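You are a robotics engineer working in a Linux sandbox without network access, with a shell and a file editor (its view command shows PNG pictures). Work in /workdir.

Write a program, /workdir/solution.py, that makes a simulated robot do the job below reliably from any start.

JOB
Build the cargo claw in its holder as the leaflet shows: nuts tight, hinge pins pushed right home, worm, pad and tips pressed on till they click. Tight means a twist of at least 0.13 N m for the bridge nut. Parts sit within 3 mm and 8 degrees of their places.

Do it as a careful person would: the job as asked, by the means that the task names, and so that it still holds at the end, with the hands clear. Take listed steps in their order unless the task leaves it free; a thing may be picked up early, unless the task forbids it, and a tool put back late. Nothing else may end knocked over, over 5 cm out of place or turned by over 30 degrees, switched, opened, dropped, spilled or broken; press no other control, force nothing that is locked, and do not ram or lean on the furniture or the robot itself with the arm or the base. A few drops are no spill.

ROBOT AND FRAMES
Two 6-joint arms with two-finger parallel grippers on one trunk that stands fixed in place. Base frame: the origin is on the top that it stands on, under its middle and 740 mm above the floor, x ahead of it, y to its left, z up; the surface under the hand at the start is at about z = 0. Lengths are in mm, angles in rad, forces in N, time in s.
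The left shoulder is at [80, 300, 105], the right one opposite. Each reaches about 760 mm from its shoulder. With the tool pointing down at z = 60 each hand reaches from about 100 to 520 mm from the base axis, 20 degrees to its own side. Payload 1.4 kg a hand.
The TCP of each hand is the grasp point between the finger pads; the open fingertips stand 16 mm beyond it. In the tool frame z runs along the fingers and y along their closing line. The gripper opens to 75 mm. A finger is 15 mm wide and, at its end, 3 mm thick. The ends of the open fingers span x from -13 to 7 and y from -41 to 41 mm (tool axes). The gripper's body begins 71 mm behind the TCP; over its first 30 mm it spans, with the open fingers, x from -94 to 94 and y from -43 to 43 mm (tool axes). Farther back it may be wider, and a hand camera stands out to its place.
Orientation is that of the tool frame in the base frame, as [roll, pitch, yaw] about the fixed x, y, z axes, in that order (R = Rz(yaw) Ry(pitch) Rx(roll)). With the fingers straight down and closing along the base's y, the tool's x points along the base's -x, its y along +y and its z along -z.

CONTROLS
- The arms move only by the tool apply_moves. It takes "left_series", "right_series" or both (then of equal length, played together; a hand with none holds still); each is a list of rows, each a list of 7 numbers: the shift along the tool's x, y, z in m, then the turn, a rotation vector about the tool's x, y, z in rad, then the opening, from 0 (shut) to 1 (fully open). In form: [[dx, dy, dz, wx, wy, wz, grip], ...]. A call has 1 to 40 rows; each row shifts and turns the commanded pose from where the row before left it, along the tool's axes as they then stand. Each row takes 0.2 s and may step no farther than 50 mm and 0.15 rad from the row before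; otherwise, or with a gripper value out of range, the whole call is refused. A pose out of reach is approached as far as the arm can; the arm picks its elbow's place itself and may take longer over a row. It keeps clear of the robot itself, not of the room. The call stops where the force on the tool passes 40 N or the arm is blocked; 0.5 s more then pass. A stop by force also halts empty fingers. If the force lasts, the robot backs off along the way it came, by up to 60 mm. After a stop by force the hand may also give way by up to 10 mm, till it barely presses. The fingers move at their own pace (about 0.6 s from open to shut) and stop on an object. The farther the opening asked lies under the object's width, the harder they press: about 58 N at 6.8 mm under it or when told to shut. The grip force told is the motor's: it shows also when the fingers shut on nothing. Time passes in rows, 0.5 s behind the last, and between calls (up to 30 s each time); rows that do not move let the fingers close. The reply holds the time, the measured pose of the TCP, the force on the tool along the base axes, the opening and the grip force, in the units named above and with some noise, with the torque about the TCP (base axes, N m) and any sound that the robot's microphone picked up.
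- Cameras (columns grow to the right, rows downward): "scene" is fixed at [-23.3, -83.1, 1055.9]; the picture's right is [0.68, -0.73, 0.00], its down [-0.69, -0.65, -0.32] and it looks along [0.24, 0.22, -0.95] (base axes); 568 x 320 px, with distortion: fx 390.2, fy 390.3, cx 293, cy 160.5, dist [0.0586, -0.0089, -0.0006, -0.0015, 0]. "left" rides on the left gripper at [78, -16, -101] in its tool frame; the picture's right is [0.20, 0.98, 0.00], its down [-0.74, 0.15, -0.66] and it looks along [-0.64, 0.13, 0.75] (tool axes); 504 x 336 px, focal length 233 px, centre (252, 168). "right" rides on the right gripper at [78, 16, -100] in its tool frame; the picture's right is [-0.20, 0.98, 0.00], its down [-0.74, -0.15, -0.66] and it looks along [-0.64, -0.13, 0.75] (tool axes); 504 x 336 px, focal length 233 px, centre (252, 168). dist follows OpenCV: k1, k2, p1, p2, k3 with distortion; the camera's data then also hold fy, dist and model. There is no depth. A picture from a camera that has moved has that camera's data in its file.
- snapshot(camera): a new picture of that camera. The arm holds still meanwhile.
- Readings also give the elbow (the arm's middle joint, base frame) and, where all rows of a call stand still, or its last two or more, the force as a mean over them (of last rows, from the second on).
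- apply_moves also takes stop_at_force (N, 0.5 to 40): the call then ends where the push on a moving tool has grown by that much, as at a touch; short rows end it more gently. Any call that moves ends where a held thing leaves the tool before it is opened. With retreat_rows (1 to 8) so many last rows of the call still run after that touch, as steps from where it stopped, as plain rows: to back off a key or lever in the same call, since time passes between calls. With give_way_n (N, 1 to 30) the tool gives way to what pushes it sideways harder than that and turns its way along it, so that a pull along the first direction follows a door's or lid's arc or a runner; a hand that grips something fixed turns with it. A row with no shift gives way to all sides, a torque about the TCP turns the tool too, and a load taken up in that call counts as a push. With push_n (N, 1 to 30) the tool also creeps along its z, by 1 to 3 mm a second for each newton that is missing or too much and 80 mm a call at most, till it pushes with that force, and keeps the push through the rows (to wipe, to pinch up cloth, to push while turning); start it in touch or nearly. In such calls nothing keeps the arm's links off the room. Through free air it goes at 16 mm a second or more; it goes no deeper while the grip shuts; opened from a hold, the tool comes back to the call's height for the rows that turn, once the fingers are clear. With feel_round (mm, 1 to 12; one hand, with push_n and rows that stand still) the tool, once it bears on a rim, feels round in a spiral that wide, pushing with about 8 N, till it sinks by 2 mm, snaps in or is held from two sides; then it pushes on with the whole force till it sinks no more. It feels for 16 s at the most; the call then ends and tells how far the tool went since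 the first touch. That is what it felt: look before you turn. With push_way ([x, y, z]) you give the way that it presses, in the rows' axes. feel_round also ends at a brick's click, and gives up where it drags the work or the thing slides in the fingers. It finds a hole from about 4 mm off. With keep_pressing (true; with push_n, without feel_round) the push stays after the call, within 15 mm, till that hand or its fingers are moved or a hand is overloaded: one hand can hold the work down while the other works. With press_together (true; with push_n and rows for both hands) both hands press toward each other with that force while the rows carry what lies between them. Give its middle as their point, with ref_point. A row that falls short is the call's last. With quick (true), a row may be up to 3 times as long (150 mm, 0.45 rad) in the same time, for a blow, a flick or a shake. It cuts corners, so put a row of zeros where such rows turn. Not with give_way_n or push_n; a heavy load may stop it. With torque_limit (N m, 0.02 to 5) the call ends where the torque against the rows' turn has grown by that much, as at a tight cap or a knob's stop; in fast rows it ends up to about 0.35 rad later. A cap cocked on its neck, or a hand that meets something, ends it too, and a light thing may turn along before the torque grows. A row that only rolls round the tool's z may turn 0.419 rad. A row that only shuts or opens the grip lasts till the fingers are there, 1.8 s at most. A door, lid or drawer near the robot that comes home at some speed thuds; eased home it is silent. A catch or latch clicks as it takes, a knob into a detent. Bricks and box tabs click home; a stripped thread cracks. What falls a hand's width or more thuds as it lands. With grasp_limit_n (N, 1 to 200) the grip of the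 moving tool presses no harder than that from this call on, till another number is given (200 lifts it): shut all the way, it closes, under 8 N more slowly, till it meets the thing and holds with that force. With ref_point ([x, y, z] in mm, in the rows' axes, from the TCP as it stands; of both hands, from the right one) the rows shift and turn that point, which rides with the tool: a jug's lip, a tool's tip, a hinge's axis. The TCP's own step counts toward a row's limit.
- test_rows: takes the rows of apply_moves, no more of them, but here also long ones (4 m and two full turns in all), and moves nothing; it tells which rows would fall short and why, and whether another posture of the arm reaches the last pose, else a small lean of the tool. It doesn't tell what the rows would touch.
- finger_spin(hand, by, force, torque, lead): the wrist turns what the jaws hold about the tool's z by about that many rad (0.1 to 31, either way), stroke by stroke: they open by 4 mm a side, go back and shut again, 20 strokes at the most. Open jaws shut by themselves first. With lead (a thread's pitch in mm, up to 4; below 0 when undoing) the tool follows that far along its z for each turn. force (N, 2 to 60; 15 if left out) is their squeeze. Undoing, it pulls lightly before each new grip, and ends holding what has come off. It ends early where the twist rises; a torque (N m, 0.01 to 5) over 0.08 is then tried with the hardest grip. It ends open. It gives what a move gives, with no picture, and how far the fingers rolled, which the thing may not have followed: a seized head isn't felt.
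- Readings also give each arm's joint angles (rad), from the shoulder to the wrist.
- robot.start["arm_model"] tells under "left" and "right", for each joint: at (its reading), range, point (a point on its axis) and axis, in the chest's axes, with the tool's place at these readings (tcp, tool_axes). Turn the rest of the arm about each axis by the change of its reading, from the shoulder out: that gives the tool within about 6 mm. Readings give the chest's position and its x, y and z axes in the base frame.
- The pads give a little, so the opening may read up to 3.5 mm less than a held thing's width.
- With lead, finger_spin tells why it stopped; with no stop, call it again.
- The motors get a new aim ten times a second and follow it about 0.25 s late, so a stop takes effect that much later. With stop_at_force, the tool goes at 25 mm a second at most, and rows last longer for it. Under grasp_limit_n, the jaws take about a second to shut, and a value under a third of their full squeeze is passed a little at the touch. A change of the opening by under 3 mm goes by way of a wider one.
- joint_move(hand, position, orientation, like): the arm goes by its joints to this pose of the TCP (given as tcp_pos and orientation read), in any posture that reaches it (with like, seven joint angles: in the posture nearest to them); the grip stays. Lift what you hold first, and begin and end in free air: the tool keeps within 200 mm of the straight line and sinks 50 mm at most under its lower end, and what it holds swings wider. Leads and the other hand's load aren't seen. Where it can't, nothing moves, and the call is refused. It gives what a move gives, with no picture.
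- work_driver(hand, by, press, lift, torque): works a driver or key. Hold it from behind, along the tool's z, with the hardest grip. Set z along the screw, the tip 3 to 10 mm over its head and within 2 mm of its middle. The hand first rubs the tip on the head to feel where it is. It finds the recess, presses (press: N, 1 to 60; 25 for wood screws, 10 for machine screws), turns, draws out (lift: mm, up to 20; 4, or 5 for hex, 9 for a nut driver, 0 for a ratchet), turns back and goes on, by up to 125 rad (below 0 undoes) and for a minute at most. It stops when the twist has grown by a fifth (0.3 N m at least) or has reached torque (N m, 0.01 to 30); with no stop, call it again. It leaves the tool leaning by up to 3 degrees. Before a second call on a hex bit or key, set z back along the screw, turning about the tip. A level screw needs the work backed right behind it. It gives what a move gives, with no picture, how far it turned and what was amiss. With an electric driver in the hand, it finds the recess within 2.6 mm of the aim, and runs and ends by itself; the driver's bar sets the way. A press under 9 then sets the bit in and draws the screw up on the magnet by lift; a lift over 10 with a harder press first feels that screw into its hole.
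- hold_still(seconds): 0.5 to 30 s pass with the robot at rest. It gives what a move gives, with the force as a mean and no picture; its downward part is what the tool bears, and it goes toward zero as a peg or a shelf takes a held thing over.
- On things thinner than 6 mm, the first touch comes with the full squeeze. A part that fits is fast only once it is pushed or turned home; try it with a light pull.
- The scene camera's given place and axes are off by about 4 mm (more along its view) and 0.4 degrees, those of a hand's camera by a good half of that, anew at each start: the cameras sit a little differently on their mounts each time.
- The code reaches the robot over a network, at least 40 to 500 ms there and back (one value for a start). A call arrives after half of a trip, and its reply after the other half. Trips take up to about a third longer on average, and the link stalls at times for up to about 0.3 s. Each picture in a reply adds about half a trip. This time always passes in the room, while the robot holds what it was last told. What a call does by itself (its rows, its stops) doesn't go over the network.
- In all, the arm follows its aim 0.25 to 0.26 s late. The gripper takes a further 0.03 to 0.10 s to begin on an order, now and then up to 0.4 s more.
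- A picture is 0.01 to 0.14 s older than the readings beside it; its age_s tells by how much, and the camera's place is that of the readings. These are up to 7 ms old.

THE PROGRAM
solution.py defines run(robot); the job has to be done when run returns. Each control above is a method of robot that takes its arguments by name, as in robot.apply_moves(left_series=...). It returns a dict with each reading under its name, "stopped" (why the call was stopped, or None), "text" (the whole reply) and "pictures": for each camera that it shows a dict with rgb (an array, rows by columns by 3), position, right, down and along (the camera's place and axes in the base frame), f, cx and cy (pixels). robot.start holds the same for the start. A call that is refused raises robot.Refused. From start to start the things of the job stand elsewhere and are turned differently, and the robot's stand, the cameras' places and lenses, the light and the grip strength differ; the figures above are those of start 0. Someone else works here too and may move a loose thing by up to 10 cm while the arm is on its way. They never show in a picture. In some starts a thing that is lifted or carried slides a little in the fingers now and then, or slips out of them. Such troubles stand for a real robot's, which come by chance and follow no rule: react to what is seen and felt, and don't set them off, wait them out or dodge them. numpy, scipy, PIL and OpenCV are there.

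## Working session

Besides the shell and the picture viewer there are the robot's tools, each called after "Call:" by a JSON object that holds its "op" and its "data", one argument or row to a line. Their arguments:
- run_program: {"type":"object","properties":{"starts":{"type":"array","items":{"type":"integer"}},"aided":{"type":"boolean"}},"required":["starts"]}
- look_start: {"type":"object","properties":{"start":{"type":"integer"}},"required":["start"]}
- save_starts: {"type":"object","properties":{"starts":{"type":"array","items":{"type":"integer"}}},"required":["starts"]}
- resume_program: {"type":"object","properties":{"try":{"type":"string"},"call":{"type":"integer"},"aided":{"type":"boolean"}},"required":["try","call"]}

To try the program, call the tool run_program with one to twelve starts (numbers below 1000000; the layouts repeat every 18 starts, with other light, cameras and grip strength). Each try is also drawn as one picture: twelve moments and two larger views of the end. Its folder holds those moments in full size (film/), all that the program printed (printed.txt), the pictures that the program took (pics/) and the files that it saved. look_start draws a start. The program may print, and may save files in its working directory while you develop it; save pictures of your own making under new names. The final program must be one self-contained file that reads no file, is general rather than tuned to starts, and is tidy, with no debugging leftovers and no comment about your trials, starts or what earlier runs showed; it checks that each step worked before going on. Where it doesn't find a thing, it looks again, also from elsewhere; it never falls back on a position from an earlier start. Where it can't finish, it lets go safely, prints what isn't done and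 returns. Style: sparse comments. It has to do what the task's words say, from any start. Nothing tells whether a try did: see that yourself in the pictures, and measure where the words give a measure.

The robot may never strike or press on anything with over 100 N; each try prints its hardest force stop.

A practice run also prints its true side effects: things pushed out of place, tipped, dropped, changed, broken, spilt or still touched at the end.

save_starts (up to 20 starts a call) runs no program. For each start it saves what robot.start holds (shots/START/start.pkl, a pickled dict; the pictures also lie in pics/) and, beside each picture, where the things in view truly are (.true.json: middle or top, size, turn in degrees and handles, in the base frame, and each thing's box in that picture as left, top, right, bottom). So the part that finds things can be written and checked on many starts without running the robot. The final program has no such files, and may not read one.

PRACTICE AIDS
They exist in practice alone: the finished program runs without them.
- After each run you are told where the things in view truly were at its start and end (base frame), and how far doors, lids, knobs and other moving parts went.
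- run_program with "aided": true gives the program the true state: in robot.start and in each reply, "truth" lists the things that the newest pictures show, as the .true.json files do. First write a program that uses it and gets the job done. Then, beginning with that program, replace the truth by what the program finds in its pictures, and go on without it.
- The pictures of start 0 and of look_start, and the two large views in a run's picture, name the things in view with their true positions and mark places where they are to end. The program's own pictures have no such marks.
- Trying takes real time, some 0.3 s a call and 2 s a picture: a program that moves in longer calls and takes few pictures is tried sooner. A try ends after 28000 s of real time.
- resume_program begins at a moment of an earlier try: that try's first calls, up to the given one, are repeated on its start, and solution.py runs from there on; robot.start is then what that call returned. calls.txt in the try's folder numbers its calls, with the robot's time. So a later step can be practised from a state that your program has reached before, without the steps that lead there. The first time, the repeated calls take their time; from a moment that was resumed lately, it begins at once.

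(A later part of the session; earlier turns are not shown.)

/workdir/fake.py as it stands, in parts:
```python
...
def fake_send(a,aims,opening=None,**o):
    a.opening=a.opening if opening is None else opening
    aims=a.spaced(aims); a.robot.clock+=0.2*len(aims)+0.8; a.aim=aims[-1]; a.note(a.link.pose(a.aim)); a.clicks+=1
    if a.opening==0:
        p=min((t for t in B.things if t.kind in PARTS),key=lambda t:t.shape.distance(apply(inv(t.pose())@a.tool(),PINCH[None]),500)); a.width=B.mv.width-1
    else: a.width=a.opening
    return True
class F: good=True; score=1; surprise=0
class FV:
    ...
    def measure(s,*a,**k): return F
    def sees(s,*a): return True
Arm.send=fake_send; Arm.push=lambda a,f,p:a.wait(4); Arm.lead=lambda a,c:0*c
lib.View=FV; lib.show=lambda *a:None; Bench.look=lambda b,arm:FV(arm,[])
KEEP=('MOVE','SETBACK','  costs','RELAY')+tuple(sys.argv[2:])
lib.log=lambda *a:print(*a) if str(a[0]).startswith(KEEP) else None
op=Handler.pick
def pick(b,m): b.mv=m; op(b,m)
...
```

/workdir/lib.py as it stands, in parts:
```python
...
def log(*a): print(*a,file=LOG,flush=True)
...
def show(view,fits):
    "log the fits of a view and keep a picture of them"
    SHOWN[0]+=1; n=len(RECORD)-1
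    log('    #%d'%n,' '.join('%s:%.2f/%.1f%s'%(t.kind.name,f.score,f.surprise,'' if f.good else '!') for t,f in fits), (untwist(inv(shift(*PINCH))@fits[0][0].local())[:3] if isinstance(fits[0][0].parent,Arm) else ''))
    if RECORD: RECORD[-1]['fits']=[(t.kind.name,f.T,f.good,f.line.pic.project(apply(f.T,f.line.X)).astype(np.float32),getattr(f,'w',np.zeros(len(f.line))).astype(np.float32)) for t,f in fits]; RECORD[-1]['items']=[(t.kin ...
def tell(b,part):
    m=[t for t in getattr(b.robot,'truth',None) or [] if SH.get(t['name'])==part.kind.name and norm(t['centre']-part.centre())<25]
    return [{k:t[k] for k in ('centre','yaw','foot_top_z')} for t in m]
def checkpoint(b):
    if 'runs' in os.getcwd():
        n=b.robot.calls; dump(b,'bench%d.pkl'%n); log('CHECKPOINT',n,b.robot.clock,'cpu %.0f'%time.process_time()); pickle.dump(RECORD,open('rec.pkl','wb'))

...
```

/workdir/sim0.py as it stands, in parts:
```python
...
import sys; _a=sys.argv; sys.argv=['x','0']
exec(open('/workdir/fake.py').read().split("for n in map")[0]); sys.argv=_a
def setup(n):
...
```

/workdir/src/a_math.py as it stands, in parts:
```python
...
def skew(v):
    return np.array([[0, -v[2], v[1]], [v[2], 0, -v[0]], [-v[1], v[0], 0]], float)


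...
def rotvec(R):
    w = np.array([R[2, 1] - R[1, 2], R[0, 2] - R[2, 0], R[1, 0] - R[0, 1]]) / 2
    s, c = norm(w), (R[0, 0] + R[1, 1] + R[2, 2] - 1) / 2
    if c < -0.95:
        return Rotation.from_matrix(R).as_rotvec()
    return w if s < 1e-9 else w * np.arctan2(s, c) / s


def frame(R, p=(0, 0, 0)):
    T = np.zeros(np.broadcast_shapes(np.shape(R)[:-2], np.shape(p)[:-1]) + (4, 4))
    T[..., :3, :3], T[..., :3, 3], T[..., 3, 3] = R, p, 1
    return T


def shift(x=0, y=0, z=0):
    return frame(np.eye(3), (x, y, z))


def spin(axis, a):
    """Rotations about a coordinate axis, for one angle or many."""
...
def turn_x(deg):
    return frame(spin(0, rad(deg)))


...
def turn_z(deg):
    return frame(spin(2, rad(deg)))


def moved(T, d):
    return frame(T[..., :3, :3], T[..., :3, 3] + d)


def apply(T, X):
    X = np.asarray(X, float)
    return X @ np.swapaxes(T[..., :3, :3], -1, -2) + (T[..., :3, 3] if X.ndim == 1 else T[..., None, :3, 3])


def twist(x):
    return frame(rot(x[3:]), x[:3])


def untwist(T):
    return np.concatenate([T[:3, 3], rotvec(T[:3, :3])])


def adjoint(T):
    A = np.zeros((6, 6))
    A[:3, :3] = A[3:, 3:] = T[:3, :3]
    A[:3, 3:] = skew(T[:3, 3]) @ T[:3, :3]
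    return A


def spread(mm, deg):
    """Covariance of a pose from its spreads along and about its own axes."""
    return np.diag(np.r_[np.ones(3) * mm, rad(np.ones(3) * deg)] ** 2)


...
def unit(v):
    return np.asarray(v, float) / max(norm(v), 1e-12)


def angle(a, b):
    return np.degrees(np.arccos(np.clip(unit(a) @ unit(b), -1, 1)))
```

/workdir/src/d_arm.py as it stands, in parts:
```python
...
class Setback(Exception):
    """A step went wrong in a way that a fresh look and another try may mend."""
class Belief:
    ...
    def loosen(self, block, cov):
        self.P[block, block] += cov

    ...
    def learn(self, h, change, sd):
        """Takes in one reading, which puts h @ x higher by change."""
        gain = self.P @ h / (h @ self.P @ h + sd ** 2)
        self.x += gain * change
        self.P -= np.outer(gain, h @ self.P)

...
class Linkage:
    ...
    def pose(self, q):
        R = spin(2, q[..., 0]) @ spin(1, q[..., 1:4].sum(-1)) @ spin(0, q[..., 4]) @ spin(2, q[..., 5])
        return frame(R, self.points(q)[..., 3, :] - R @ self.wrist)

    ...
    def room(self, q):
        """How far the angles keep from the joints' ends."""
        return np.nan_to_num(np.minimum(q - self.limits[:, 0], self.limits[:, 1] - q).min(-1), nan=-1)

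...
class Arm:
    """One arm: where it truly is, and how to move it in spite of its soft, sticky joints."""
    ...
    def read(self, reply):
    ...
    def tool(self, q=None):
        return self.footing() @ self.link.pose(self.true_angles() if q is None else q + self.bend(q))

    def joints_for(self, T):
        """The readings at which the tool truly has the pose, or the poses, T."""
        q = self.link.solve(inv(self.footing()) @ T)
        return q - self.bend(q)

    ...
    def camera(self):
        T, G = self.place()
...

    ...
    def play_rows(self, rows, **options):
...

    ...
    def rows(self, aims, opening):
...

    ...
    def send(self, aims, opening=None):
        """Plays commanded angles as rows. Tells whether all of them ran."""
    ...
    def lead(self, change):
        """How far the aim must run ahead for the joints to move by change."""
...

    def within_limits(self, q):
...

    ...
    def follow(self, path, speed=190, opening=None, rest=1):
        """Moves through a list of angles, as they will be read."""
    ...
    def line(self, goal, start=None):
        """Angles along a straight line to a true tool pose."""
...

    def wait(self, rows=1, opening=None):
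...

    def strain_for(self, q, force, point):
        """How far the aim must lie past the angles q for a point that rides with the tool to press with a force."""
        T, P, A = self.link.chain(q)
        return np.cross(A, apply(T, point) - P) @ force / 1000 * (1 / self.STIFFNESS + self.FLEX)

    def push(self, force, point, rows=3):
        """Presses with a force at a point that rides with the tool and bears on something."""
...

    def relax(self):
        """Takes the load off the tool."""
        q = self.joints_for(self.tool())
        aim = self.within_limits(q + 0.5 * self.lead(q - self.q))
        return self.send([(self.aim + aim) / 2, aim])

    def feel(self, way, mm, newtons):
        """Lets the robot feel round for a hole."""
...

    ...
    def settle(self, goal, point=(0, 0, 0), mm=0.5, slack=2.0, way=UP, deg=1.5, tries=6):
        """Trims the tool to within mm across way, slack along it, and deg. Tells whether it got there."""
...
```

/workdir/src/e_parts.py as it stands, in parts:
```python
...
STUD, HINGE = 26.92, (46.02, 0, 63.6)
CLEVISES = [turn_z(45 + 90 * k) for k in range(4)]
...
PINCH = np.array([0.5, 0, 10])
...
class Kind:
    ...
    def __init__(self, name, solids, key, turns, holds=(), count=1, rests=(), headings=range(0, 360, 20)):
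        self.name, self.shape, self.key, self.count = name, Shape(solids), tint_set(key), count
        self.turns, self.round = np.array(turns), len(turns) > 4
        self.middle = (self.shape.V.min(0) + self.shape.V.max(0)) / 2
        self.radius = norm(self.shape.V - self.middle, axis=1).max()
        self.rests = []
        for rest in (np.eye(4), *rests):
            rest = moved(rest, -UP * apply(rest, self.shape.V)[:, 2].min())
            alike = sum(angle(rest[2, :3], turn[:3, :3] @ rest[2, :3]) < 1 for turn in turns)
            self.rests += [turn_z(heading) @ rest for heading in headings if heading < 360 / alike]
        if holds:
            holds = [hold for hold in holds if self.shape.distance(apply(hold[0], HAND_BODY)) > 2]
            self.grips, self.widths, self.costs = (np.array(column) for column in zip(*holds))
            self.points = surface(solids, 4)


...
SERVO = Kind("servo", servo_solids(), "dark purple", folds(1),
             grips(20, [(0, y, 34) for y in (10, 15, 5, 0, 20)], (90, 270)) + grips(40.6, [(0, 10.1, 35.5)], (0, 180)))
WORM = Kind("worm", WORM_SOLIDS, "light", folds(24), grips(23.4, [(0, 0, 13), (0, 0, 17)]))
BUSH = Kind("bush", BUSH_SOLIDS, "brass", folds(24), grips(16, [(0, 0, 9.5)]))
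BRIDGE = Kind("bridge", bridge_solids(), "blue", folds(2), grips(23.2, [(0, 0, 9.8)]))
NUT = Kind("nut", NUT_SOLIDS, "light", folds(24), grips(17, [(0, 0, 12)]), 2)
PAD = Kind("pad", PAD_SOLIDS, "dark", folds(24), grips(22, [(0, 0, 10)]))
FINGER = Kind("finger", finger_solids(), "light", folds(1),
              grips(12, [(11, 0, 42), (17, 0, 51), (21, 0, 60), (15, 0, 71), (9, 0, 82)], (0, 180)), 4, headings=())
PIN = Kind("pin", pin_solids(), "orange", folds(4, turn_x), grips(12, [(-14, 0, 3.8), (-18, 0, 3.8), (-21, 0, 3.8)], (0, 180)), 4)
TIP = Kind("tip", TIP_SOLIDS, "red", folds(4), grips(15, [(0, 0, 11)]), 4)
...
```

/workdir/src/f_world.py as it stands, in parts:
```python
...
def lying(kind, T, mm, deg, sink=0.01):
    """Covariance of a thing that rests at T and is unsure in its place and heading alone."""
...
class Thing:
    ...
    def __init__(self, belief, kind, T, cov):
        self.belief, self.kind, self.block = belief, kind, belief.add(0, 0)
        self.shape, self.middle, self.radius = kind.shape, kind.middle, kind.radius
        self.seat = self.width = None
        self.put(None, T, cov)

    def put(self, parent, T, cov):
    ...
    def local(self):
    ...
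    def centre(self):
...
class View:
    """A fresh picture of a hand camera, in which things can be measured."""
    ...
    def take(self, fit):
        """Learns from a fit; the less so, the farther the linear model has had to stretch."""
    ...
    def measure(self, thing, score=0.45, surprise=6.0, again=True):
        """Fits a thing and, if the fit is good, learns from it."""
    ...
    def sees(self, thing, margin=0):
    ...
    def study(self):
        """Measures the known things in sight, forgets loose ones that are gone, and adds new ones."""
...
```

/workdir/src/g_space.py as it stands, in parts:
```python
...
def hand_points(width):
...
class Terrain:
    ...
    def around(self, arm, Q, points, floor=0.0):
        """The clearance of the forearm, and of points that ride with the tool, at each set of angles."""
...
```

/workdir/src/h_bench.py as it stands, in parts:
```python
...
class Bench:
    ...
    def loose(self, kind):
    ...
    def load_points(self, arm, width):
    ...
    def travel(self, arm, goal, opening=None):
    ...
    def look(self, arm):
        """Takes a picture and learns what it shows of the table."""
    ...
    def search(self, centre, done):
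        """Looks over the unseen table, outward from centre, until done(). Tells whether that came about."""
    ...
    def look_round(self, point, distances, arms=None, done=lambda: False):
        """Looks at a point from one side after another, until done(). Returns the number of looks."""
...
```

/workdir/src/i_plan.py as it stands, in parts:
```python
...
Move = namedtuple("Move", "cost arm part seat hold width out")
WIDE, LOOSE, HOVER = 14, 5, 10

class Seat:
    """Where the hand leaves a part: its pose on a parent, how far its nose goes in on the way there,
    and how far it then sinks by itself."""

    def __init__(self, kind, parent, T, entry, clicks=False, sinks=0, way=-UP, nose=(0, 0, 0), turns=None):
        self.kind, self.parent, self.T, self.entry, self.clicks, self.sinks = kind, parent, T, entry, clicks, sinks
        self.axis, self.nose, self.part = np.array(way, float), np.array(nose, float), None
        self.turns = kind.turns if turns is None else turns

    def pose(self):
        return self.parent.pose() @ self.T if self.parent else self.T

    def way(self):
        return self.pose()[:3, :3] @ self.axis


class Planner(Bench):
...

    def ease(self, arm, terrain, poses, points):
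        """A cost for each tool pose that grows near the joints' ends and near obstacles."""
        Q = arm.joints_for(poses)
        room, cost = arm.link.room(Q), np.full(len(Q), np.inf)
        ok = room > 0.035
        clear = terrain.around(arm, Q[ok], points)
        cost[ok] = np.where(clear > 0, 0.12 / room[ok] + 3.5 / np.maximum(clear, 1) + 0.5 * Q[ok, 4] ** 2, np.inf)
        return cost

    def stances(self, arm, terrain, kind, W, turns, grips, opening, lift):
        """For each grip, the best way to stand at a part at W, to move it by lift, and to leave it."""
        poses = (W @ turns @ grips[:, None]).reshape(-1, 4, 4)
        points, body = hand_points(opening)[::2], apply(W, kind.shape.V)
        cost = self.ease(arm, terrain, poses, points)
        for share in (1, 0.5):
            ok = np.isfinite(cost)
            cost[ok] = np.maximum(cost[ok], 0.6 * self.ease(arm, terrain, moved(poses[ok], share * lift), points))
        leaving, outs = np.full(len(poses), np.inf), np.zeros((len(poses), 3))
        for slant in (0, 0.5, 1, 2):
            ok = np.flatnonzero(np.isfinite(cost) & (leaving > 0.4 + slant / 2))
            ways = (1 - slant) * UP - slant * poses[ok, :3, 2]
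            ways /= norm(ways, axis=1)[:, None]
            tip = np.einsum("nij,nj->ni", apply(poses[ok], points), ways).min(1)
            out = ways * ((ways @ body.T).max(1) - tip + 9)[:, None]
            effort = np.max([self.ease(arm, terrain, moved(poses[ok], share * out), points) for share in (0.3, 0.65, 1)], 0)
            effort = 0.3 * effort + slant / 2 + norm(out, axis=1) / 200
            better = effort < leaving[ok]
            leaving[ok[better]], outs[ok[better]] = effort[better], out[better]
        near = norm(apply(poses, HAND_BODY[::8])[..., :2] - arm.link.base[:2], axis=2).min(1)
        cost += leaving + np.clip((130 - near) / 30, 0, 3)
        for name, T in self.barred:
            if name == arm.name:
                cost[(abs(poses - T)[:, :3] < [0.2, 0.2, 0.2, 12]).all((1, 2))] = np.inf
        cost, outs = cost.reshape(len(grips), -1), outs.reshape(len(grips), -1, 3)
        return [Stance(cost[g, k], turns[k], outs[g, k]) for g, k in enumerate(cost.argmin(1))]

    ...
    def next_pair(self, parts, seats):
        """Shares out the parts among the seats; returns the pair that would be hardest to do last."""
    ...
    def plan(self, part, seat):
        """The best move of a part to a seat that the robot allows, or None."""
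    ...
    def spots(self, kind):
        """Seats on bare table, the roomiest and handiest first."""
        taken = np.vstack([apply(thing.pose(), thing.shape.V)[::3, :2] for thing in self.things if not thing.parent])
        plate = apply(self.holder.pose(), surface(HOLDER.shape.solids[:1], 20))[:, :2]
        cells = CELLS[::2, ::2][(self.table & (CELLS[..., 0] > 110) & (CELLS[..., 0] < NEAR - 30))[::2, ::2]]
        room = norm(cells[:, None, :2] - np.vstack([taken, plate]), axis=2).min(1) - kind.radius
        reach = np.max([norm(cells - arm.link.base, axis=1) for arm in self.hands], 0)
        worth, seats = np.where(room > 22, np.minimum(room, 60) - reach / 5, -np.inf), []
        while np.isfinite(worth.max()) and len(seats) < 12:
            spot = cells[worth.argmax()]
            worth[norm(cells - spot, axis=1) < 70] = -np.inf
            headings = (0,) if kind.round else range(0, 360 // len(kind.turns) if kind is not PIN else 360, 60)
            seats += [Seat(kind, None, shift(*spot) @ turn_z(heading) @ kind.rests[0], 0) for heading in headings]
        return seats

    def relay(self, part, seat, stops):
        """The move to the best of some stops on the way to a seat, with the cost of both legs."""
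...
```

```bash
cd /workdir; python - <<'EOF'
import re
def sub(path, a, b, n=1):
    s=open(path).read(); assert a in s, (path,a); open(path,'w').write(s.replace(a,b) if n==0 else s.replace(a,b,n))
sub('src/d_arm.py','''    def strain_for(self''','''    def shut(self, newtons=200):
        self.opening = 0
        self.play_rows(self.rows([self.aim] * 2, 0), grasp_limit_n=newtons)

    def strain_for(self''')
sub('src/d_arm.py','''    def relax(self):''','''    def sweep(self, poses, force, point):
        """Goes through true tool poses, one a row, while pressing with a force."""
        Q = self.joints_for(poses)
        aims = Q + self.lead(np.diff(np.vstack([self.q, Q]), axis=0)) + [self.strain_for(q, force, point) for q in Q]
        return self.send([*self.within_limits(aims), self.within_limits(aims[-1])])

    def relax(self):''')
sub('src/e_parts.py','''        self.rests = []
        for rest in (np.eye(4), *rests):
''','''        self.rests, self.upright = [], shift(z=-self.shape.V[:, 2].min())
        for rest in (np.eye(4), *rests):
''')
sub('src/f_world.py','''        self.seat = self.width = None
''','''        self.seat = self.width = None
        self.score = 1
''')
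p='src/i_plan.py'
sub(p,'''WIDE, LOOSE, HOVER = 14, 5, 10''','''WIDE, LOOSE, HOVER = 14, 4, 10''')
sub(p,'''    """Where the hand leaves a part: its pose on a parent, how far its nose goes in on the way there,
    and how far it then sinks by itself."""

    def __init__(self, kind, parent, T, entry, clicks=False, sinks=0, way=-UP, nose=(0, 0, 0), turns=None):
        self.kind, self.parent, self.T, self.entry, self.clicks, self.sinks = kind, parent, T, entry, clicks, sinks
        self.axis, self.nose, self.part = np.array(way, float), np.array(nose, float), None
        self.turns = kind.turns if turns is None else turns
''','''    """Where the hand leaves a part: its pose on a parent, how far its nose goes in on the way there,
    the forces to press it home with, and how far it then sinks by itself."""

    def __init__(self, kind, parent, T, entry, presses=(3,), clicks=False, sinks=0, way=-UP, nose=(0, 0, 0), turns=None):
        self.kind, self.parent, self.T, self.entry = kind, parent, T, entry
        self.presses, self.clicks, self.sinks = presses, clicks, sinks
        self.axis, self.nose, self.part = np.array(way, float), np.array(nose, float), None
        self.turns = kind.turns if turns is None else turns
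''')
sub(p,'''    def ease(self, arm, terrain, poses, points):''','''    def ease(self, arm, terrain, poses, points, least=0.07):''')
sub(p,'ok = room > 0.035','ok = room > least')
sub(p,'''    def stances(self, arm, terrain, kind, W, turns, grips, opening, lift):''','''    def stances(self, arm, terrain, kind, W, turns, grips, opening, lift, least=0.07):''')
sub(p,'cost = self.ease(arm, terrain, poses, points)','cost = self.ease(arm, terrain, poses, points, least)')
sub(p,'moved(poses[ok], share * lift), points))','moved(poses[ok], share * lift), points, least))')
sub(p,'''            effort = np.max([self.ease(arm, terrain, moved(poses[ok], share * out), points) for share in (0.3, 0.65, 1)], 0)
''','''            effort = np.max([self.ease(arm, terrain, moved(poses[ok], share * out), points, least) for share in (0.3, 0.65, 1)], 0)
''')
sub(p,'@ kind.rests[0], 0) for','@ kind.upright, 0) for')
EOF
cat > src/j_hand.py <<'EOF'
# ---------------------------------------------------------------- picking and placing

BIASES = ((0, 0), (0, 0), (0, 0), (1, 0), (-1, 0), (0, 1), (0, -1), (2, 0), (-2, 0))


class Handler(Planner):
    """Takes parts up and brings them into their seats."""

    def go(self, arm, goal, speed, rest=1, opening=None):
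        """Moves along a straight line."""
        path = arm.line(goal)
        if arm.link.room(path).min() < -0.03 or not arm.follow(path, speed, opening, rest):
            raise Setback("the hand did not get through")

    def slide(self, part, mm, deg):
        """Covariance of a slide between the jaws, which goes mostly downward."""
        A, down = adjoint(inv(part.local()) @ shift(*PINCH)), np.r_[part.parent.tool()[2, :3] * [1, 0, 1], 0, 0, 0]
        cov = A @ (spread([0.6 * mm, 0.15 * mm, 0.6 * mm], [0.4 * deg, deg, 0.4 * deg]) + np.outer(down, down) * mm ** 2) @ A.T
        if part.kind.round:
            cov[5] = cov[:, 5] = 0
        return cov

    def forget(self, part):
        self.lost = part.centre()
        if part.seat:
            part.seat.part = None
        if part in self.things:
            self.things.remove(part)

    def check_grip(self, arm):
        if arm.held and arm.width < arm.held.width - 5.5:
            part, arm.held = arm.held, None
            self.forget(part)
            raise Setback(f"the {part.kind.name} slipped out")

    def gauge(self, view):
        """Measures the holder and what is built on it."""
        fits = []
        for thing in [self.holder] + [t for t in self.things if isinstance(t.parent, Thing)]:
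            if view.sees(thing, 1):
                fits.append((thing, view.measure(thing, surprise=4.5)))
        return fits

    def sight(self, arm, seat=None):
        """Measures the held part, which may have slid, and what its seat belongs to."""
        self.check_grip(arm)
        view, part, tries = View(arm, self.things), arm.held, []
        for k, (mm, deg) in enumerate(((0.12, 0.3), (2, 5), (5, 12))):
            cov = self.slide(part, mm, deg)
            fit = view.fit(part, cov)
            tries.append((fit.score * fit.alike - 0.04 * k - 0.03 * max(fit.surprise - 2.5, 0), cov, fit))
            if tries[-1][0] > part.score - 0.07:
                break
        _, cov, fit = max(tries, key=lambda one: one[0])
        fit.good = fit.alike and fit.score > 0.4
        if fit.good:
            self.belief.loosen(part.block, cov)
            view.take(fit)
            part.score = fit.score
        fits = self.gauge(view) if seat else []
        show(view, [(part, fit)] + fits)  #dev
        if fit is not tries[0][2]: log("    slid", fit.change * [1, 1, 1, 57, 57, 57], [round(t[2].score, 2) for t in tries])  #dev
        return fit.good

    def approach(self, move, opening):
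        """Brings the open jaws round a part."""
        arm, part = move.arm, move.part
        goal, planned = lambda: part.pose() @ move.hold, part.centre()
        self.travel(arm, arm.joints_for(moved(goal(), move.out)), opening)
        arm.wait(1, opening)
        view = self.look(arm)
        self.gauge(view)
        fit = view.measure(part) if part in self.things else None
        if fit: show(view, [(part, fit)])  #dev
        if not fit or not fit.good:
            if not part.seat:
                self.forget(part)
                view.study()
            raise Setback(f"the {part.kind.name} is not where it was")
        way = arm.line(goal(), moved(goal(), move.out))
        if norm(part.centre() - planned) > 8 or not self.terrain(arm, part).around(arm, way, hand_points(opening - 2)).all():
            raise Setback(f"the {part.kind.name} has to be reached another way")
        arm.settle(moved(goal(), move.out), PINCH, 1.8, 4, unit(move.out), 3, 3)
        self.go(arm, moved(goal(), 2 * unit(move.out)), 50, 2)
        for _ in range(3):
            view = View(arm, self.things)
            fit = view.measure(part)
            show(view, [(part, fit)])  #dev
            if not fit.good:
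                self.go(arm, moved(arm.tool(), move.out), 60)
                raise Setback(f"the {part.kind.name} was lost from sight")
            before = arm.q
            if arm.settle(goal(), PINCH, 1.0, 1.0, deg=2.0, tries=3) and before is arm.q:
                break

    def grasp(self, move):
        arm, part, opening = move.arm, move.part, move.width + WIDE
        self.approach(move, opening)
        error = untwist(inv(arm.tool() @ shift(*PINCH)) @ part.pose() @ move.hold @ shift(*PINCH))
        arm.shut()
        log("  closed", error * [1, 1, 1, 57, 57, 57], arm.width, arm.squeeze, arm.force)  #dev
        if not -5 < arm.width - move.width < 2:
            arm.wait(2, opening)
            self.go(arm, moved(arm.tool(), move.out), 60)
            raise Setback(f"the jaws missed the {part.kind.name}")
        part.put(arm, shift(*PINCH) @ twist(error * [1, 0, 1, 0, 1, 0]) @ shift(*-PINCH) @ inv(move.hold), 1e-8 * np.eye(6))
        part.width, part.score, arm.held = move.width, 0.65, part
        if part.seat:
            part.seat.part = part.seat = None
        ray = np.r_[unit(apply(inv(part.local()) @ arm.lens, np.zeros(3)) - part.middle), 0, 0, 0]
        self.belief.loosen(part.block, self.slide(part, 0.7, 1.5) + np.outer(ray, ray))
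        self.sight(arm)

    def pick(self, move):
        arm, lift = move.arm, self.lift(move.part)
        self.grasp(move)
        self.go(arm, moved(arm.tool(), lift), 45, 2)
        self.sight(arm)

    def target(self, part, seat, turn, back):
        """The tool's pose that has the held part so far back from its seat."""
        return moved(seat.pose() @ turn, -back * seat.way()) @ inv(part.local())

    def offset(self, part, seat):
        """How far the part's nose has yet to go, and how far it is off the line."""
        d = apply(seat.pose(), seat.nose) - apply(part.pose(), seat.nose)
        return d @ seat.way(), (d @ seat.way()) * seat.way() - d

    def learn_contact(self, part, seat, direction, mm):
        """Takes in that a touch has the part's nose so far from its place along a direction."""
        (W, G), nose = part.place(), apply(part.pose(), seat.nose)
        h = direction @ np.c_[np.eye(3), -skew(nose)] @ (G - seat.parent.place()[1])
        self.belief.learn(h, mm - direction @ (nose - apply(seat.pose(), seat.nose)), 0.45)

    def stance_for(self, arm, seat, terrain):
        part = arm.held
        return self.stances(arm, terrain, part.kind, seat.pose(), seat.turns, inv(part.local())[None], part.width + LOOSE - 2,
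                            -seat.way() * (seat.entry + HOVER), 0.02)[0]

    def carry(self, arm, seat):
        """Brings the held part before its seat. Returns the stance for it."""
        part, terrain = arm.held, self.terrain(arm)
        stance = self.stance_for(arm, seat, terrain)
        if np.isinf(stance.cost):
            raise Setback(f"the {part.kind.name} cannot be seated as it is held")
        backs = seat.entry + HOVER + np.arange(0, 50, 5)
        Q = arm.joints_for(np.array([self.target(part, seat, stance.turn, back) for back in backs]))
        Q = Q[np.cumprod(arm.link.room(Q) > 0.01) > 0]
        clear = terrain.around(arm, Q, self.load_points(arm, arm.width))
        k = np.argmax(np.minimum(clear, 10) * np.cumprod(terrain.around(arm, Q, hand_points(arm.width)) > 0))
        log("  carry", "%.1f" % stance.cost, Q[k], clear, stance.out)  #dev
        self.travel(arm, Q[k])
        arm.wait()
        if not self.sight(arm, seat) and not self.sight(arm, seat):
            raise Setback(f"the {part.kind.name} cannot be made out in the hand")
        arm.settle(self.target(part, seat, stance.turn, backs[k]), apply(part.local(), seat.nose), 1.5, 4, seat.way(), 3, 3)
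        return stance

    def align(self, arm, seat, turn, back, bias=0):
        part = arm.held
        if abs(self.offset(part, seat)[0] - back) > 3:
            self.go(arm, moved(self.target(part, seat, turn, back + 1), bias), 35, 2)
        for _ in range(5):
            self.sight(arm, seat)
            before, goal = arm.q, moved(self.target(part, seat, turn, back), bias)
            log("  align", self.offset(part, seat), np.degrees(rotvec(goal[:3, :3] @ arm.tool()[:3, :3].T)))  #dev
            if arm.settle(goal, apply(part.local(), seat.nose), 0.5, 1.5, seat.way(), 1.5, 4) and before is arm.q:
                break

    def shove(self, arm, seat, newtons):
        """Presses the held part along its way. Returns how far it has yet to go."""
        part = arm.held
        arm.push(newtons * seat.way(), apply(part.local(), seat.nose))
        self.check_grip(arm)
        log("  shove", newtons, self.offset(part, seat), arm.force, arm.clicks)  #dev
        return self.offset(part, seat)[0]

    def drive(self, arm, seat, clicks):
        """Takes an entered part all the way home. Tells whether it got there."""
        part = arm.held
        while (left := self.offset(part, seat)[0]) > (1 if seat.sinks else 3) and arm.clicks == clicks:
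            self.go(arm, moved(arm.tool(), seat.way() * min(left, 6)), 25)
            log("  drive", self.offset(part, seat), arm.force)  #dev
            if left - self.offset(part, seat)[0] < 1.5:
                break
        for newtons in seat.presses:
            if not (seat.clicks and arm.clicks > clicks):
                self.shove(arm, seat, newtons)
        if seat.clicks:
            return arm.clicks > clicks
        self.belief.loosen(part.block, self.slide(part, 0.7, 1))
        self.sight(arm, seat)
        log("  home", self.offset(part, seat))  #dev
        return self.offset(part, seat)[0] < min(3.5, seat.entry - 2.5)

    def insert(self, arm, seat, turn):
        """Gets the held part into its seat, by sight and then by feel."""
        part, clicks = arm.held, arm.clicks
        entered = lambda: self.offset(part, seat)[0] < seat.entry - 2.9 or arm.clicks > clicks
        blind = seat.pose()[:3, 3] - arm.camera()[0][:3, 3]
        blind = unit(blind - seat.way() * (blind @ seat.way()))
        for k, (along, aside) in enumerate(BIASES):
            self.align(arm, seat, turn, seat.entry + 3, along * blind + aside * np.cross(blind, seat.way()) + TEST_BIAS(k) * blind)
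            left, off = self.offset(part, seat)
            log("  aligned", k, left, off, "blind %.2f" % (off @ blind), arm.force)  #dev
            self.go(arm, moved(arm.tool(), seat.way() * (left - seat.entry + 2.5)), 15, 2)
            log("  went", self.offset(part, seat), arm.force)  #dev
            if not entered():
                self.shove(arm, seat, 3.5)
            if not entered() and part.kind not in (SERVO, FINGER) and k != 1:
                arm.feel(seat.way(), 4, 9)
                log("  felt", self.offset(part, seat), arm.force, arm.clicks)  #dev
                self.belief.loosen(part.block, self.slide(part, 0.7, 2))
                self.sight(arm, seat)
                log("  in?", self.offset(part, seat))  #dev
            if not entered():
                self.belief.loosen(part.block, self.slide(part, 0.7, 1))
                self.sight(arm, seat)
                self.learn_contact(part, seat, -seat.way(), seat.entry - 0.3)
                log("  rim", self.offset(part, seat), "blind %.2f" % (self.offset(part, seat)[1] @ blind))  #dev
            elif self.drive(arm, seat, clicks):
                return
            arm.relax()
            self.go(arm, moved(arm.tool(), seat.way() * (self.offset(part, seat)[0] - seat.entry - 5)), 30)
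        raise Setback(f"the {part.kind.name} does not go in")

    def set_down(self, arm, seat, turn):
        self.align(arm, seat, turn, 4)
        self.go(arm, moved(arm.tool(), -UP * self.offset(arm.held, seat)[0]), 15, 2)
        self.shove(arm, seat, 2)

    def release(self, arm, seat, stance):
        """Lets go of a seated part, and looks whether it stays."""
        part = arm.held
        arm.relax()
        W = part.pose()
        arm.wait(2, part.width + LOOSE)
        arm.held = None
        if seat.parent:
            part.put(seat.parent, moved(seat.T, -seat.sinks * UP) @ stance.turn, spread(0.4, [1, 1, 0.01 if part.kind.round else 1]))
            seat.part, part.seat = part, seat
        else:
            T = moved(seat.T @ stance.turn, (W - seat.T)[:3, 3] * [1, 1, 0])
            part.put(None, T, lying(part.kind, T, 2, 3))
        self.go(arm, moved(arm.tool(), stance.out), 50, 2)
        view = View(arm, self.things)
        fits = [(self.holder, view.measure(self.holder))] if view.sees(self.holder, 1) else []
        way = np.r_[part.pose()[:3, :3].T @ seat.way(), 0, 0, 0]
        self.belief.loosen(part.block, np.outer(way, way) * 2.0 ** 2 * bool(seat.parent))
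        fits.append((part, view.measure(part)))
        show(view, fits[::-1])  #dev
        log("  released", part.kind.name, fits[-1][1].good, self.belief.x[part.block] * [1, 1, 1, 57, 57, 57], tell(self, part))  #dev

    def place(self, arm, seat):
        stance = self.carry(arm, seat)
        if seat.parent:
            self.insert(arm, seat, stance.turn)
        else:
            self.set_down(arm, seat, stance.turn)
        self.release(arm, seat, stance)
EOF
cat > src/k_job.py <<'EOF'
# ---------------------------------------------------------------- the job

NUT_HOME, PITCH, TIGHT = 88.3, 0.8, 0.19
SNAP = (5, 8, 12, 17, 23)


class Job(Handler):
    def __init__(self, robot):
        super().__init__(robot)
        self.barred, self.lost, self.seats = [], None, {}

    def find(self, kind):
        if self.lost is not None:
            self.look_round(self.lost * [1, 1, 0], (280, 330), done=lambda: len(self.all(kind)) >= kind.count)
        for _ in range(2):
            if not self.search(self.holder.centre() if self.lost is None else self.lost, lambda: len(self.all(kind)) >= kind.count):
                self.seen[:] = False
        self.lost = None
        if not self.loose(kind):
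            raise Setback(f"no {kind.name} was found")

    def transfer(self, move):
        log("MOVE %.0f" % self.robot.clock, move.seat.kind.name, move.arm.name, "%.1f" % move.cost, move.part.centre().round(), "->", move.seat.pose()[:3, 3].round(), "lean %.0f" % angle(move.hold[:3, 2], -UP), apply(move.hold, PINCH), move.out)  #dev
        self.pick(move)
        self.place(move.arm, move.seat)

    def put_down(self, arm):
        """Stands the held part on bare table."""
        self.check_grip(arm)
        terrain = self.terrain(arm)
        spots = self.spots(arm.held.kind)
        self.place(arm, min(spots, key=lambda spot: self.stance_for(arm, spot, terrain).cost + norm(spot.T[:3, 3] - arm.tool()[:3, 3]) / 100))

    def attempt(self, step, tries):
        """Repeats a step until it tells that it is done, with free hands for each new try."""
        for _ in range(tries):
            try:
                for arm in self.arms:
                    if arm.held:
                        self.put_down(arm)
                if step():
                    return
            except Setback as setback:
                log("SETBACK", setback)  #dev
                self.trouble = setback
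        raise self.trouble

    def fill_one(self, seats):
        empty, kind = [seat for seat in seats if not seat.part], seats[0].kind
        self.find(kind)
        parts = self.loose(kind)
        part, seat = self.next_pair(parts, empty) if len(empty) > 1 else (parts[0], empty[0])
        move = self.plan(part, seat)
        if not move or move.cost > 14:
            detour = self.relay(part, seat, self.spots(kind))
            if detour and (not move or detour.cost < move.cost):
                self.transfer(detour)
                move = self.plan(part, seat)
        if not move:
            raise Setback(f"the {kind.name} cannot be reached")
        self.transfer(move)
        return True

    def fill(self, seats):
        seats = self.seats.setdefault(seats[0].kind.name, seats)
        while not all(seat.part for seat in seats):
            self.attempt(lambda: self.fill_one(seats), 6)
            checkpoint(self)  #dev
        return [seat.part for seat in seats]

    def widest_sweep(self, nut):
        """The move that takes hold of a nut on its stud, and the turns that the hand can make from there."""
        turns, choices = frame(spin(2, rad(np.arange(0, -720, -6)))), []
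        points, home = hand_points(NUT.widths[0] + 10)[::2], moved(nut.pose(), UP * (NUT_HOME - nut.local()[2, 3]))
        for arm in self.hands:
            terrain = self.terrain(arm, nut)
            for grip, cost in zip(NUT.grips, NUT.costs):
                ease = np.max([self.ease(arm, terrain, moved(home @ turns @ grip, UP * rise), points) for rise in (0, 25)], 0)
                for _, run in itertools.groupby(range(len(turns)), lambda k: ease[k] < 3):
                    run = list(run)[1:-1]
                    if len(run) > 5 and ease[run[0]] < 3:
                        move = Move(40 / len(run) + cost + ease[run].mean() / 2, arm, nut, None, turns[run[0]] @ grip, NUT.widths[0], 20 * UP)
                        choices.append((move, turns[:len(run)]))
        if not choices:
            raise Setback("the nut cannot be reached")
        return min(choices, key=lambda choice: choice[0].cost)

    def tighten(self, nut):
        """Runs a nut down, stroke by stroke with a light grip, and draws it tight with a firm one."""
        move, turns = self.widest_sweep(nut)
        arm, opening, along = move.arm, move.width + 10, np.diag([0, 0, 1, 0, 0, 0])
        log("TIGHTEN %.0f" % self.robot.clock, arm.name, "lean %.0f" % angle(move.hold[:3, 2], -UP), 6 * len(turns))  #dev
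        self.approach(move, opening)
        tight = False
        for _ in range(2000 // len(turns)):
            left = nut.local()[2, 3] - NUT_HOME
            arm.shut(15 if left > 1.4 else 200)
            arm.sweep(nut.pose() @ turns @ move.hold, -2.5 * UP, PINCH)
            tight = left < 1.4 and arm.moment[2] > TIGHT
            log("  stroke %.0f" % self.robot.clock, "%.2f" % left, arm.moment, arm.force, arm.width, arm.squeeze, tell(self, nut))  #dev
            arm.relax()
            arm.wait(2, opening)
            arm.sweep(nut.pose() @ turns[::-1] @ move.hold, 0 * UP, PINCH)
            if tight:
                break
            self.belief.loosen(nut.block, along * 0.4 ** 2)
            view = View(arm, self.things)
            show(view, self.gauge(view)[::-1])  #dev
            arm.settle(nut.pose() @ move.hold, PINCH, 1.2, 1.5, deg=2.5, tries=2)
        self.go(arm, moved(arm.tool(), move.out), 50)
        nut.tight = tight
        checkpoint(self)  #dev
        return tight

    def build(self):
        holder = self.holder
        servo, = self.fill([Seat(SERVO, holder, shift(z=26.65), 8, (), sinks=12)])
        worm, = self.fill([Seat(WORM, servo, shift(z=37.5), 6.5, SNAP, True)])
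        self.fill([Seat(BUSH, worm, shift(z=21.1), 10.9)])
        bridge, = self.fill([Seat(BRIDGE, holder, shift(z=77), 21.65)])
        for nut in self.fill([Seat(NUT, holder, shift(x, 0, 93), 5.65) for x in (-STUD, STUD)]):
            if not getattr(nut, "tight", 0):  #dev
                self.attempt(lambda: self.tighten(nut), 3)
        self.fill([Seat(PAD, bridge, shift(z=11.5), 6.5, SNAP, True)])
        fingers = self.fill([Seat(FINGER, holder, clevis @ shift(HINGE[0], 0, 51.6), 22) for clevis in CLEVISES])
        rolls = np.array([turn @ turn_x(deg) for turn in PIN.turns for deg in (0, -4, 4, -6.5, 6.5)])
        self.fill([Seat(PIN, holder, clevis @ shift(HINGE[0], -12.9, HINGE[2]) @ turn_z(90), 22.5, (5, 10, 15),
                        way=(1, 0, 0), nose=(22.5, 0, 0), turns=rolls) for clevis in CLEVISES])
        self.fill([Seat(TIP, finger, shift(5, 0, 91), 10, SNAP, True) for finger in fingers])
EOF
cat >> lib.py <<'EOF'
BIAS=[0]
def TEST_BIAS(k): return BIAS[0]*(k==0)
EOF
python - <<'EOF'
s=open('/workdir/fake.py').read()
s=s.replace("class F: good=True; score=1; surprise=0","class F: good=True; score=1; surprise=0; alike=True")
s=s.replace("    def sees(s,*a): return True","    def sees(s,*a): return True\n    def fit(s,*a): return F\n    def take(s,*a): pass")
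s=s.replace("Arm.send=fake_send;","Arm.send=fake_send; Arm.shut=lambda a,n=0:a.wait(2,0); Arm.feel=lambda a,*k:a.wait(4); Arm.sync=lambda a:None; Job.tighten=lambda b,n:print('sweep',(lambda m,t:(m.arm.name,round(m.cost,1),6*len(t),round(angle(m.hold[:3,2],-UP))))(*b.widest_sweep(n))) or n.put(n.parent,moved(n.local(),-4.7*UP),spread(1,1)) or True;")
s=s.replace("a.clicks+=1","a.clicks+=(a.held is not None and sys._getframe(2).f_code.co_name=='<lambda>' and sys._getframe(4).f_code.co_name=='drive')")
open('/workdir/fake.py','w').write(s)
EOF
timeout 550 python fake.py 13 2>&1 | cut -c1-190
```

```text
===== 13
MOVE 4 servo left 6.7 [200.  70.  22.] -> [325.  33.  27.] lean 45 [ 0.  5. 34.] [ 0.    0.   27.06]
SETBACK the servo does not go in
MOVE 161 servo left 5.7 [125.  15.  22.] -> [325.  33.  27.] lean 45 [ 0.  5. 34.] [ 0.    0.   27.06]
SETBACK the servo does not go in
MOVE 293 servo left 5.7 [125.  15.  22.] -> [325.  33.  26.] lean 45 [ 0.  5. 34.] [ 0.    0.   27.06]
SETBACK the servo does not go in
MOVE 425 servo left 5.7 [125.  15.  22.] -> [325.  33.  26.] lean 45 [ 0.  5. 34.] [ 0.    0.   27.06]
SETBACK the servo does not go in
MOVE 555 servo left 5.7 [125.  15.  22.] -> [325.  33.  26.] lean 45 [ 0.  5. 34.] [ 0.    0.   27.06]
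SETBACK the servo does not go in
MOVE 686 servo left 5.7 [125.  15.  22.] -> [325.  33.  26.] lean 45 [ 0.  5. 34.] [ 0.    0.   27.06]
SETBACK the servo does not go in
41, in attempt
    if step():
       ~~~~^^
  File "/workdir/src/k_job.py", line 67, in <lambda>
    self.attempt(lambda: self.fill_one(seats), 6)
                         ~~~~~~~~~~~~~^^^^^^^
  File "/workdir/src/k_job.py", line 61, in fill_one
    self.transfer(move)
    ~~~~~~~~~~~~~^^^^^^
  File "/workdir/src/k_job.py", line 25, in transfer
    self.place(move.arm, move.seat)
    ~~~~~~~~~~^^^^^^^^^^^^^^^^^^^^^
  File "/workdir/src/j_hand.py", line 257, in place
    self.insert(arm, seat, stance.turn)
    ~~~~~~~~~~~^^^^^^^^^^^^^^^^^^^^^^^^
  File "/workdir/src/j_hand.py", line 225, in insert
    raise Setback(f"the {part.kind.name} does not go in")
lib.Setback: the servo does not go in

clock 792.2000000000014 cpu 13.594115018844604
```

```bash
cd /workdir; timeout 100 python fake.py 13 "  went" "  drive" "  home" "  aligned" "  rim" "  shove" 2>&1 | head -14 | cut -c1-190
```

```text
===== 13
MOVE 4 servo left 6.7 [200.  70.  22.] -> [325.  33.  27.] lean 45 [ 0.  5. 34.] [ 0.    0.   27.06]
  aligned 0 11.979753386439999 [-0.05  0.02  0.  ] blind -0.03 [0.6 1.  0.2]
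  went (np.float64(5.479625677751584), array([-0.11,  0.05,  0.  ])) [0.6 1.  0.2]
  shove 3.5 (np.float64(5.479625677751584), array([-0.11,  0.05,  0.  ])) [0.6 1.  0.2] 0
  rim (np.float64(7.662860808346986), array([-0.74, -1.33,  0.  ])) blind 1.23
  aligned 1 11.486329734101103 [ 0.41 -0.03 -0.  ] blind 0.08 [0.6 1.  0.2]
  went (np.float64(6.249834189546627), array([ 0.15,  0.13, -0.  ])) [0.6 1.  0.2]
  shove 3.5 (np.float64(6.249834189546627), array([ 0.15,  0.13, -0.  ])) [0.6 1.  0.2] 0
  rim (np.float64(7.483876891156995), array([ 0.13, -0.22, -0.  ])) blind 0.23
  aligned 2 11.224398546384235 [ 0.13 -0.23 -0.  ] blind 0.25 [0.6 1.  0.2]
  went (np.float64(5.747971222315602), array([-0.22, -0.02,  0.  ])) [0.6 1.  0.2]
  shove 3.5 (np.float64(5.747971222315602), array([-0.22, -0.02,  0.  ])) [0.6 1.  0.2] 0
  rim (np.float64(7.3990995231568615), array([-0.36, -0.16,  0.  ])) blind 0.12
```

```bash
cd /workdir; python - <<'EOF'
s=open('/workdir/fake.py').read()
s=s.replace("a.clicks+=(a.held is not None and sys._getframe(2).f_code.co_name=='<lambda>' and sys._getframe(4).f_code.co_name=='drive')","")
s=s.replace("op=Handler.pick","""def shove(b,arm,seat,n):
    left=b.offset(arm.held,seat)[0]; arm.send([arm.joints_for(moved(arm.tool(),seat.way()*min(left,2.5)))]*4); arm.clicks+=(left<2.5 and n>7); return max(left-2.5,0)
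Handler.shove=shove
op=Handler.pick""")
open('/workdir/fake.py','w').write(s)
EOF
(timeout 550 python fake.py 13 2>&1 | cut -c1-150 > /tmp/f13) & timeout 550 python fake.py 0 2>&1 | cut -c1-150; wait; cat /tmp/f13
```

```text
===== 0
MOVE 4 servo left 4.2 [156.  52.  22.] -> [325. 134.  27.] lean 20 [ 0.  10.1 35.5] [ 0.    0.   24.99]
MOVE 47 worm left 2.2 [ 204. -103.   16.] -> [325. 134.  52.] lean 20 [ 0.  0. 17.] [ 0.    0.   31.49]
MOVE 87 bush left 4.1 [269.  33.   5.] -> [325. 134.  73.] lean 0 [0.  0.  9.5] [ 0.    0.   15.55]
MOVE 130 bridge left 4.4 [ 121. -175.    9.] -> [325. 134.  77.] lean 15 [0.  0.  9.8] [ 0.    0.   24.39]
  costs [[2.5, 2.5], [2.5, 2.5]]
MOVE 175 nut left 2.5 [ 323. -151.    7.] -> [352. 133.  93.] lean 25 [ 0.  0. 12.] [ 0.    0.   18.77]
MOVE 213 nut left 2.5 [264. -75.   7.] -> [299. 134.  93.] lean 20 [ 0.  0. 12.] [ 0.    0.   18.54]
sweep ('left', np.float64(1.6), 228, 5)
sweep ('left', np.float64(1.7), 222, 5)
MOVE 250 pad right 4.5 [ 246. -318.    8.] -> [325. 134.  89.] lean 25 [ 0.  0. 10.] [ 0.    0.   22.72]
  costs [[3.5, 40.0, 40.0, 2.9], [3.4, 40.0, 40.0, 2.9], [3.4, 40.0, 40.0, 2.8], [3.4, 40.0, 40.0, 2.8]]
MOVE 292 finger left 7.1 [390. 439.  60.] -> [165. -55.   0.] lean 5 [21.  0. 60.] [ 0.    0.   56.53]
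MOVE 334 finger left 3.4 [164. -55.  50.] -> [293. 166.  52.] lean 10 [11.  0. 42.] [ 0.    0.   74.85]
  costs [[3.1, 40.0, 2.6], [3.1, 40.0, 2.5], [3.1, 40.0, 2.5]]
MOVE 384 finger left 5.2 [376. 382.  60.] -> [125.   5.   0.] lean 20 [11.  0. 42.] [ 0.    0.   75.54]
MOVE 421 finger right 2.8 [124.   6.  50.] -> [293. 101.  52.] lean 25 [17.  0. 51.] [ 0.    0.   66.72]
  costs [[3.4, 2.8], [3.4, 2.8]]
MOVE 470 finger left 3.4 [349. 270.  61.] -> [358. 166.  52.] lean 20 [17.  0. 51.] [ 0.   0.  66.5]
MOVE 517 finger left 2.4 [362. 326.  61.] -> [358. 101.  52.] lean 20 [17.  0. 51.] [ 0.    0.   66.54]
  costs [[40.0, 40.0, 40.0, 40.0], [40.0, 40.0, 40.0, 40.0], [40.0, 40.0, 40.0, 40.0], [40.0, 40.0, 5.1, 5.9]]
MOVE 562 pin left 8.9 [138. 213.   6.] -> [185. -35.   6.] lean 5 [-14.    0.    3.8] [ 0.    0.   17.65]
MOVE 601 pin left 3.6 [186. -35.   6.] -> [367. 157.  64.] lean 0 [-21.    0.    3.8] [ 0.   0.  17.2]
  costs [[40.0, 40.0, 40.0], [40.0, 40.0, 40.0], [40.0, 5.1, 5.9]]
SETBACK the pin cannot be reached
  costs [[40.0, 40.0, 40.0], [40.0, 40.0, 40.0], [40.0, 5.1, 5.9]]
SETBACK the pin cannot be reached
  costs [[40.0, 40.0, 40.0], [40.0, 40.0, 40.0], [40.0, 5.1, 5.9]]
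SETBACK the pin cannot be reached
  costs [[40.0, 40.0, 40.0], [40.0, 40.0, 40.0], [40.0, 5.1, 5.9]]
SETBACK the pin cannot be reached
  costs [[40.0, 40.0, 40.0], [40.0, 40.0, 40.0], [40.0, 5.1, 5.9]]
SETBACK the pin cannot be reached
  costs [[40.0, 40.0, 40.0], [40.0, 40.0, 40.0], [40.0, 5.1, 5.9]]
SETBACK the pin cannot be reached
SES])
                    ^^^^^^^^^^^^^^^^^^^^^^^^^^^^^^^^^^^^^^^^^^^^^^^^^^^^^^^^^^^^^^^^^^^^^^^
  File "/workdir/src/k_job.py", line 67, in fill
    self.attempt(lambda: self.fill_one(seats), 6)
    ~~~~~~~~~~~~^^^^^^^^^^^^^^^^^^^^^^^^^^^^^^^^^
  File "/workdir/src/k_job.py", line 46, in attempt
    raise self.trouble
  File "/workdir/src/k_job.py", line 41, in attempt
    if step():
       ~~~~^^
  File "/workdir/src/k_job.py", line 67, in <lambda>
    self.attempt(lambda: self.fill_one(seats), 6)
                         ~~~~~~~~~~~~~^^^^^^^
  File "/workdir/src/k_job.py", line 60, in fill_one
    raise Setback(f"the {kind.name} cannot be reached")
lib.Setback: the pin cannot be reached

clock 667.0000000000008 cpu 96.3906557559967
===== 13
MOVE 4 servo left 6.7 [200.  70.  22.] -> [325.  33.  27.] lean 45 [ 0.  5. 34.] [ 0.    0.   27.06]
MOVE 40 worm right 3.0 [ 426. -111.   16.] -> [325.  33.  52.] lean 20 [-0.  0. 13.] [ 0.    0.   35.49]
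MOVE 84 bush right 3.9 [232. -81.   5.] -> [325.  33.  73.] lean 10 [0.  0.  9.5] [ 0.   0.  16.4]
MOVE 119 bridge right 4.2 [ 580. -188.    9.] -> [325.  33.  77.] lean 25 [0.  0.  9.8] [ 0.    0.   24.92]
  costs [[2.5, 2.5], [2.7, 2.7]]
MOVE 163 nut right 2.7 [ 249. -266.    7.] -> [298.  33.  93.] lean 20 [ 0.  0. 12.] [ 0.    0.   18.54]
MOVE 202 nut right 2.5 [ 375. -227.    7.] -> [352.  33.  93.] lean 20 [-0.  0. 12.] [ 0.    0.   18.54]
sweep ('left', np.float64(1.7), 222, 5)
sweep ('left', np.float64(2.2), 174, 5)
MOVE 241 pad right 3.7 [ 328. -221.    8.] -> [325.  33.  89.] lean 20 [-0.  0. 10.] [ 0.    0.   22.49]
  costs [[40.0, 40.0, 40.0, 2.9], [40.0, 40.0, 40.0, 2.9], [40.0, 40.0, 40.0, 2.9], [40.0, 40.0, 40.0, 2.9]]
MOVE 281 finger left 8.4 [392. 415.  61.] -> [125.   5.   0.] lean 25 [11.  0. 42.] [ 0.    0.   75.83]
MOVE 326 finger right 4.2 [126.   5.  50.] -> [358.  66.  52.] lean 25 [11.  0. 42.] [ 0.    0.   75.72]
  costs [[40.0, 40.0, 2.9], [40.0, 40.0, 2.9], [40.0, 40.0, 2.9]]
MOVE 381 finger left 8.2 [376. 359.  60.] -> [125. -75.   0.] lean 0 [17.  0. 51.] [ 0.    0.   65.05]
MOVE 425 finger left 3.3 [124. -75.  50.] -> [293.  65.  52.] lean 10 [21.  0. 60.] [ 0.    0.   56.85]
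  costs [[40.0, 2.6], [40.0, 2.6]]
MOVE 476 finger left 5.1 [359. 304.  61.] -> [125.   5.   0.] lean 15 [11.  0. 42.] [ 0.    0.   75.29]
MOVE 514 finger right 2.7 [124.   6.  50.] -> [293.   0.  52.] lean 25 [17.  0. 51.] [ 0.    0.   66.72]
MOVE 564 finger left 2.9 [342. 248.  60.] -> [358.   1.  52.] lean 25 [15.  0. 71.] [ 0.    0.   46.79]
  costs [[40.0, 5.7, 3.2, 3.6], [40.0, 40.0, 40.0, 40.0], [4.5, 2.1, 40.0, 40.0], [40.0, 40.0, 40.0, 40.0]]
SETBACK the pin cannot be reached
  costs [[40.0, 5.7, 3.2, 3.6], [40.0, 40.0, 40.0, 40.0], [4.5, 2.1, 40.0, 40.0], [40.0, 40.0, 40.0, 40.0]]
SETBACK the pin cannot be reached
  costs [[40.0, 5.7, 3.2, 3.6], [40.0, 40.0, 40.0, 40.0], [4.5, 2.1, 40.0, 40.0], [40.0, 40.0, 40.0, 40.0]]
SETBACK the pin cannot be reached
  costs [[40.0, 5.7, 3.2, 3.6], [40.0, 40.0, 40.0, 40.0], [4.5, 2.1, 40.0, 40.0], [40.0, 40.0, 40.0, 40.0]]
SETBACK the pin cannot be reached
  costs [[40.0, 5.7, 3.2, 3.6], [40.0, 40.0, 40.0, 40.0], [4.5, 2.1, 40.0, 40.0], [40.0, 40.0, 40.0, 40.0]]
SETBACK the pin cannot be reached
  costs [[40.0, 5.7, 3.2, 3.6], [40.0, 40.0, 40.0, 40.0], [4.5, 2.1, 40.0, 40.0], [40.0, 40.0, 40.0, 40.0]]
SETBACK the pin cannot be reached
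SES])
                    ^^^^^^^^^^^^^^^^^^^^^^^^^^^^^^^^^^^^^^^^^^^^^^^^^^^^^^^^^^^^^^^^^^^^^^^
  File "/workdir/src/k_job.py", line 67, in fill
    self.attempt(lambda: self.fill_one(seats), 6)
    ~~~~~~~~~~~~^^^^^^^^^^^^^^^^^^^^^^^^^^^^^^^^^
  File "/workdir/src/k_job.py", line 46, in attempt
    raise self.trouble
  File "/workdir/src/k_job.py", line 41, in attempt
    if step():
       ~~~~^^
  File "/workdir/src/k_job.py", line 67, in <lambda>
    self.attempt(lambda: self.fill_one(seats), 6)
                         ~~~~~~~~~~~~~^^^^^^^
  File "/workdir/src/k_job.py", line 60, in fill_one
    raise Setback(f"the {kind.name} cannot be reached")
lib.Setback: the pin cannot be reached

clock 608.9000000000002 cpu 82.11992049217224
```

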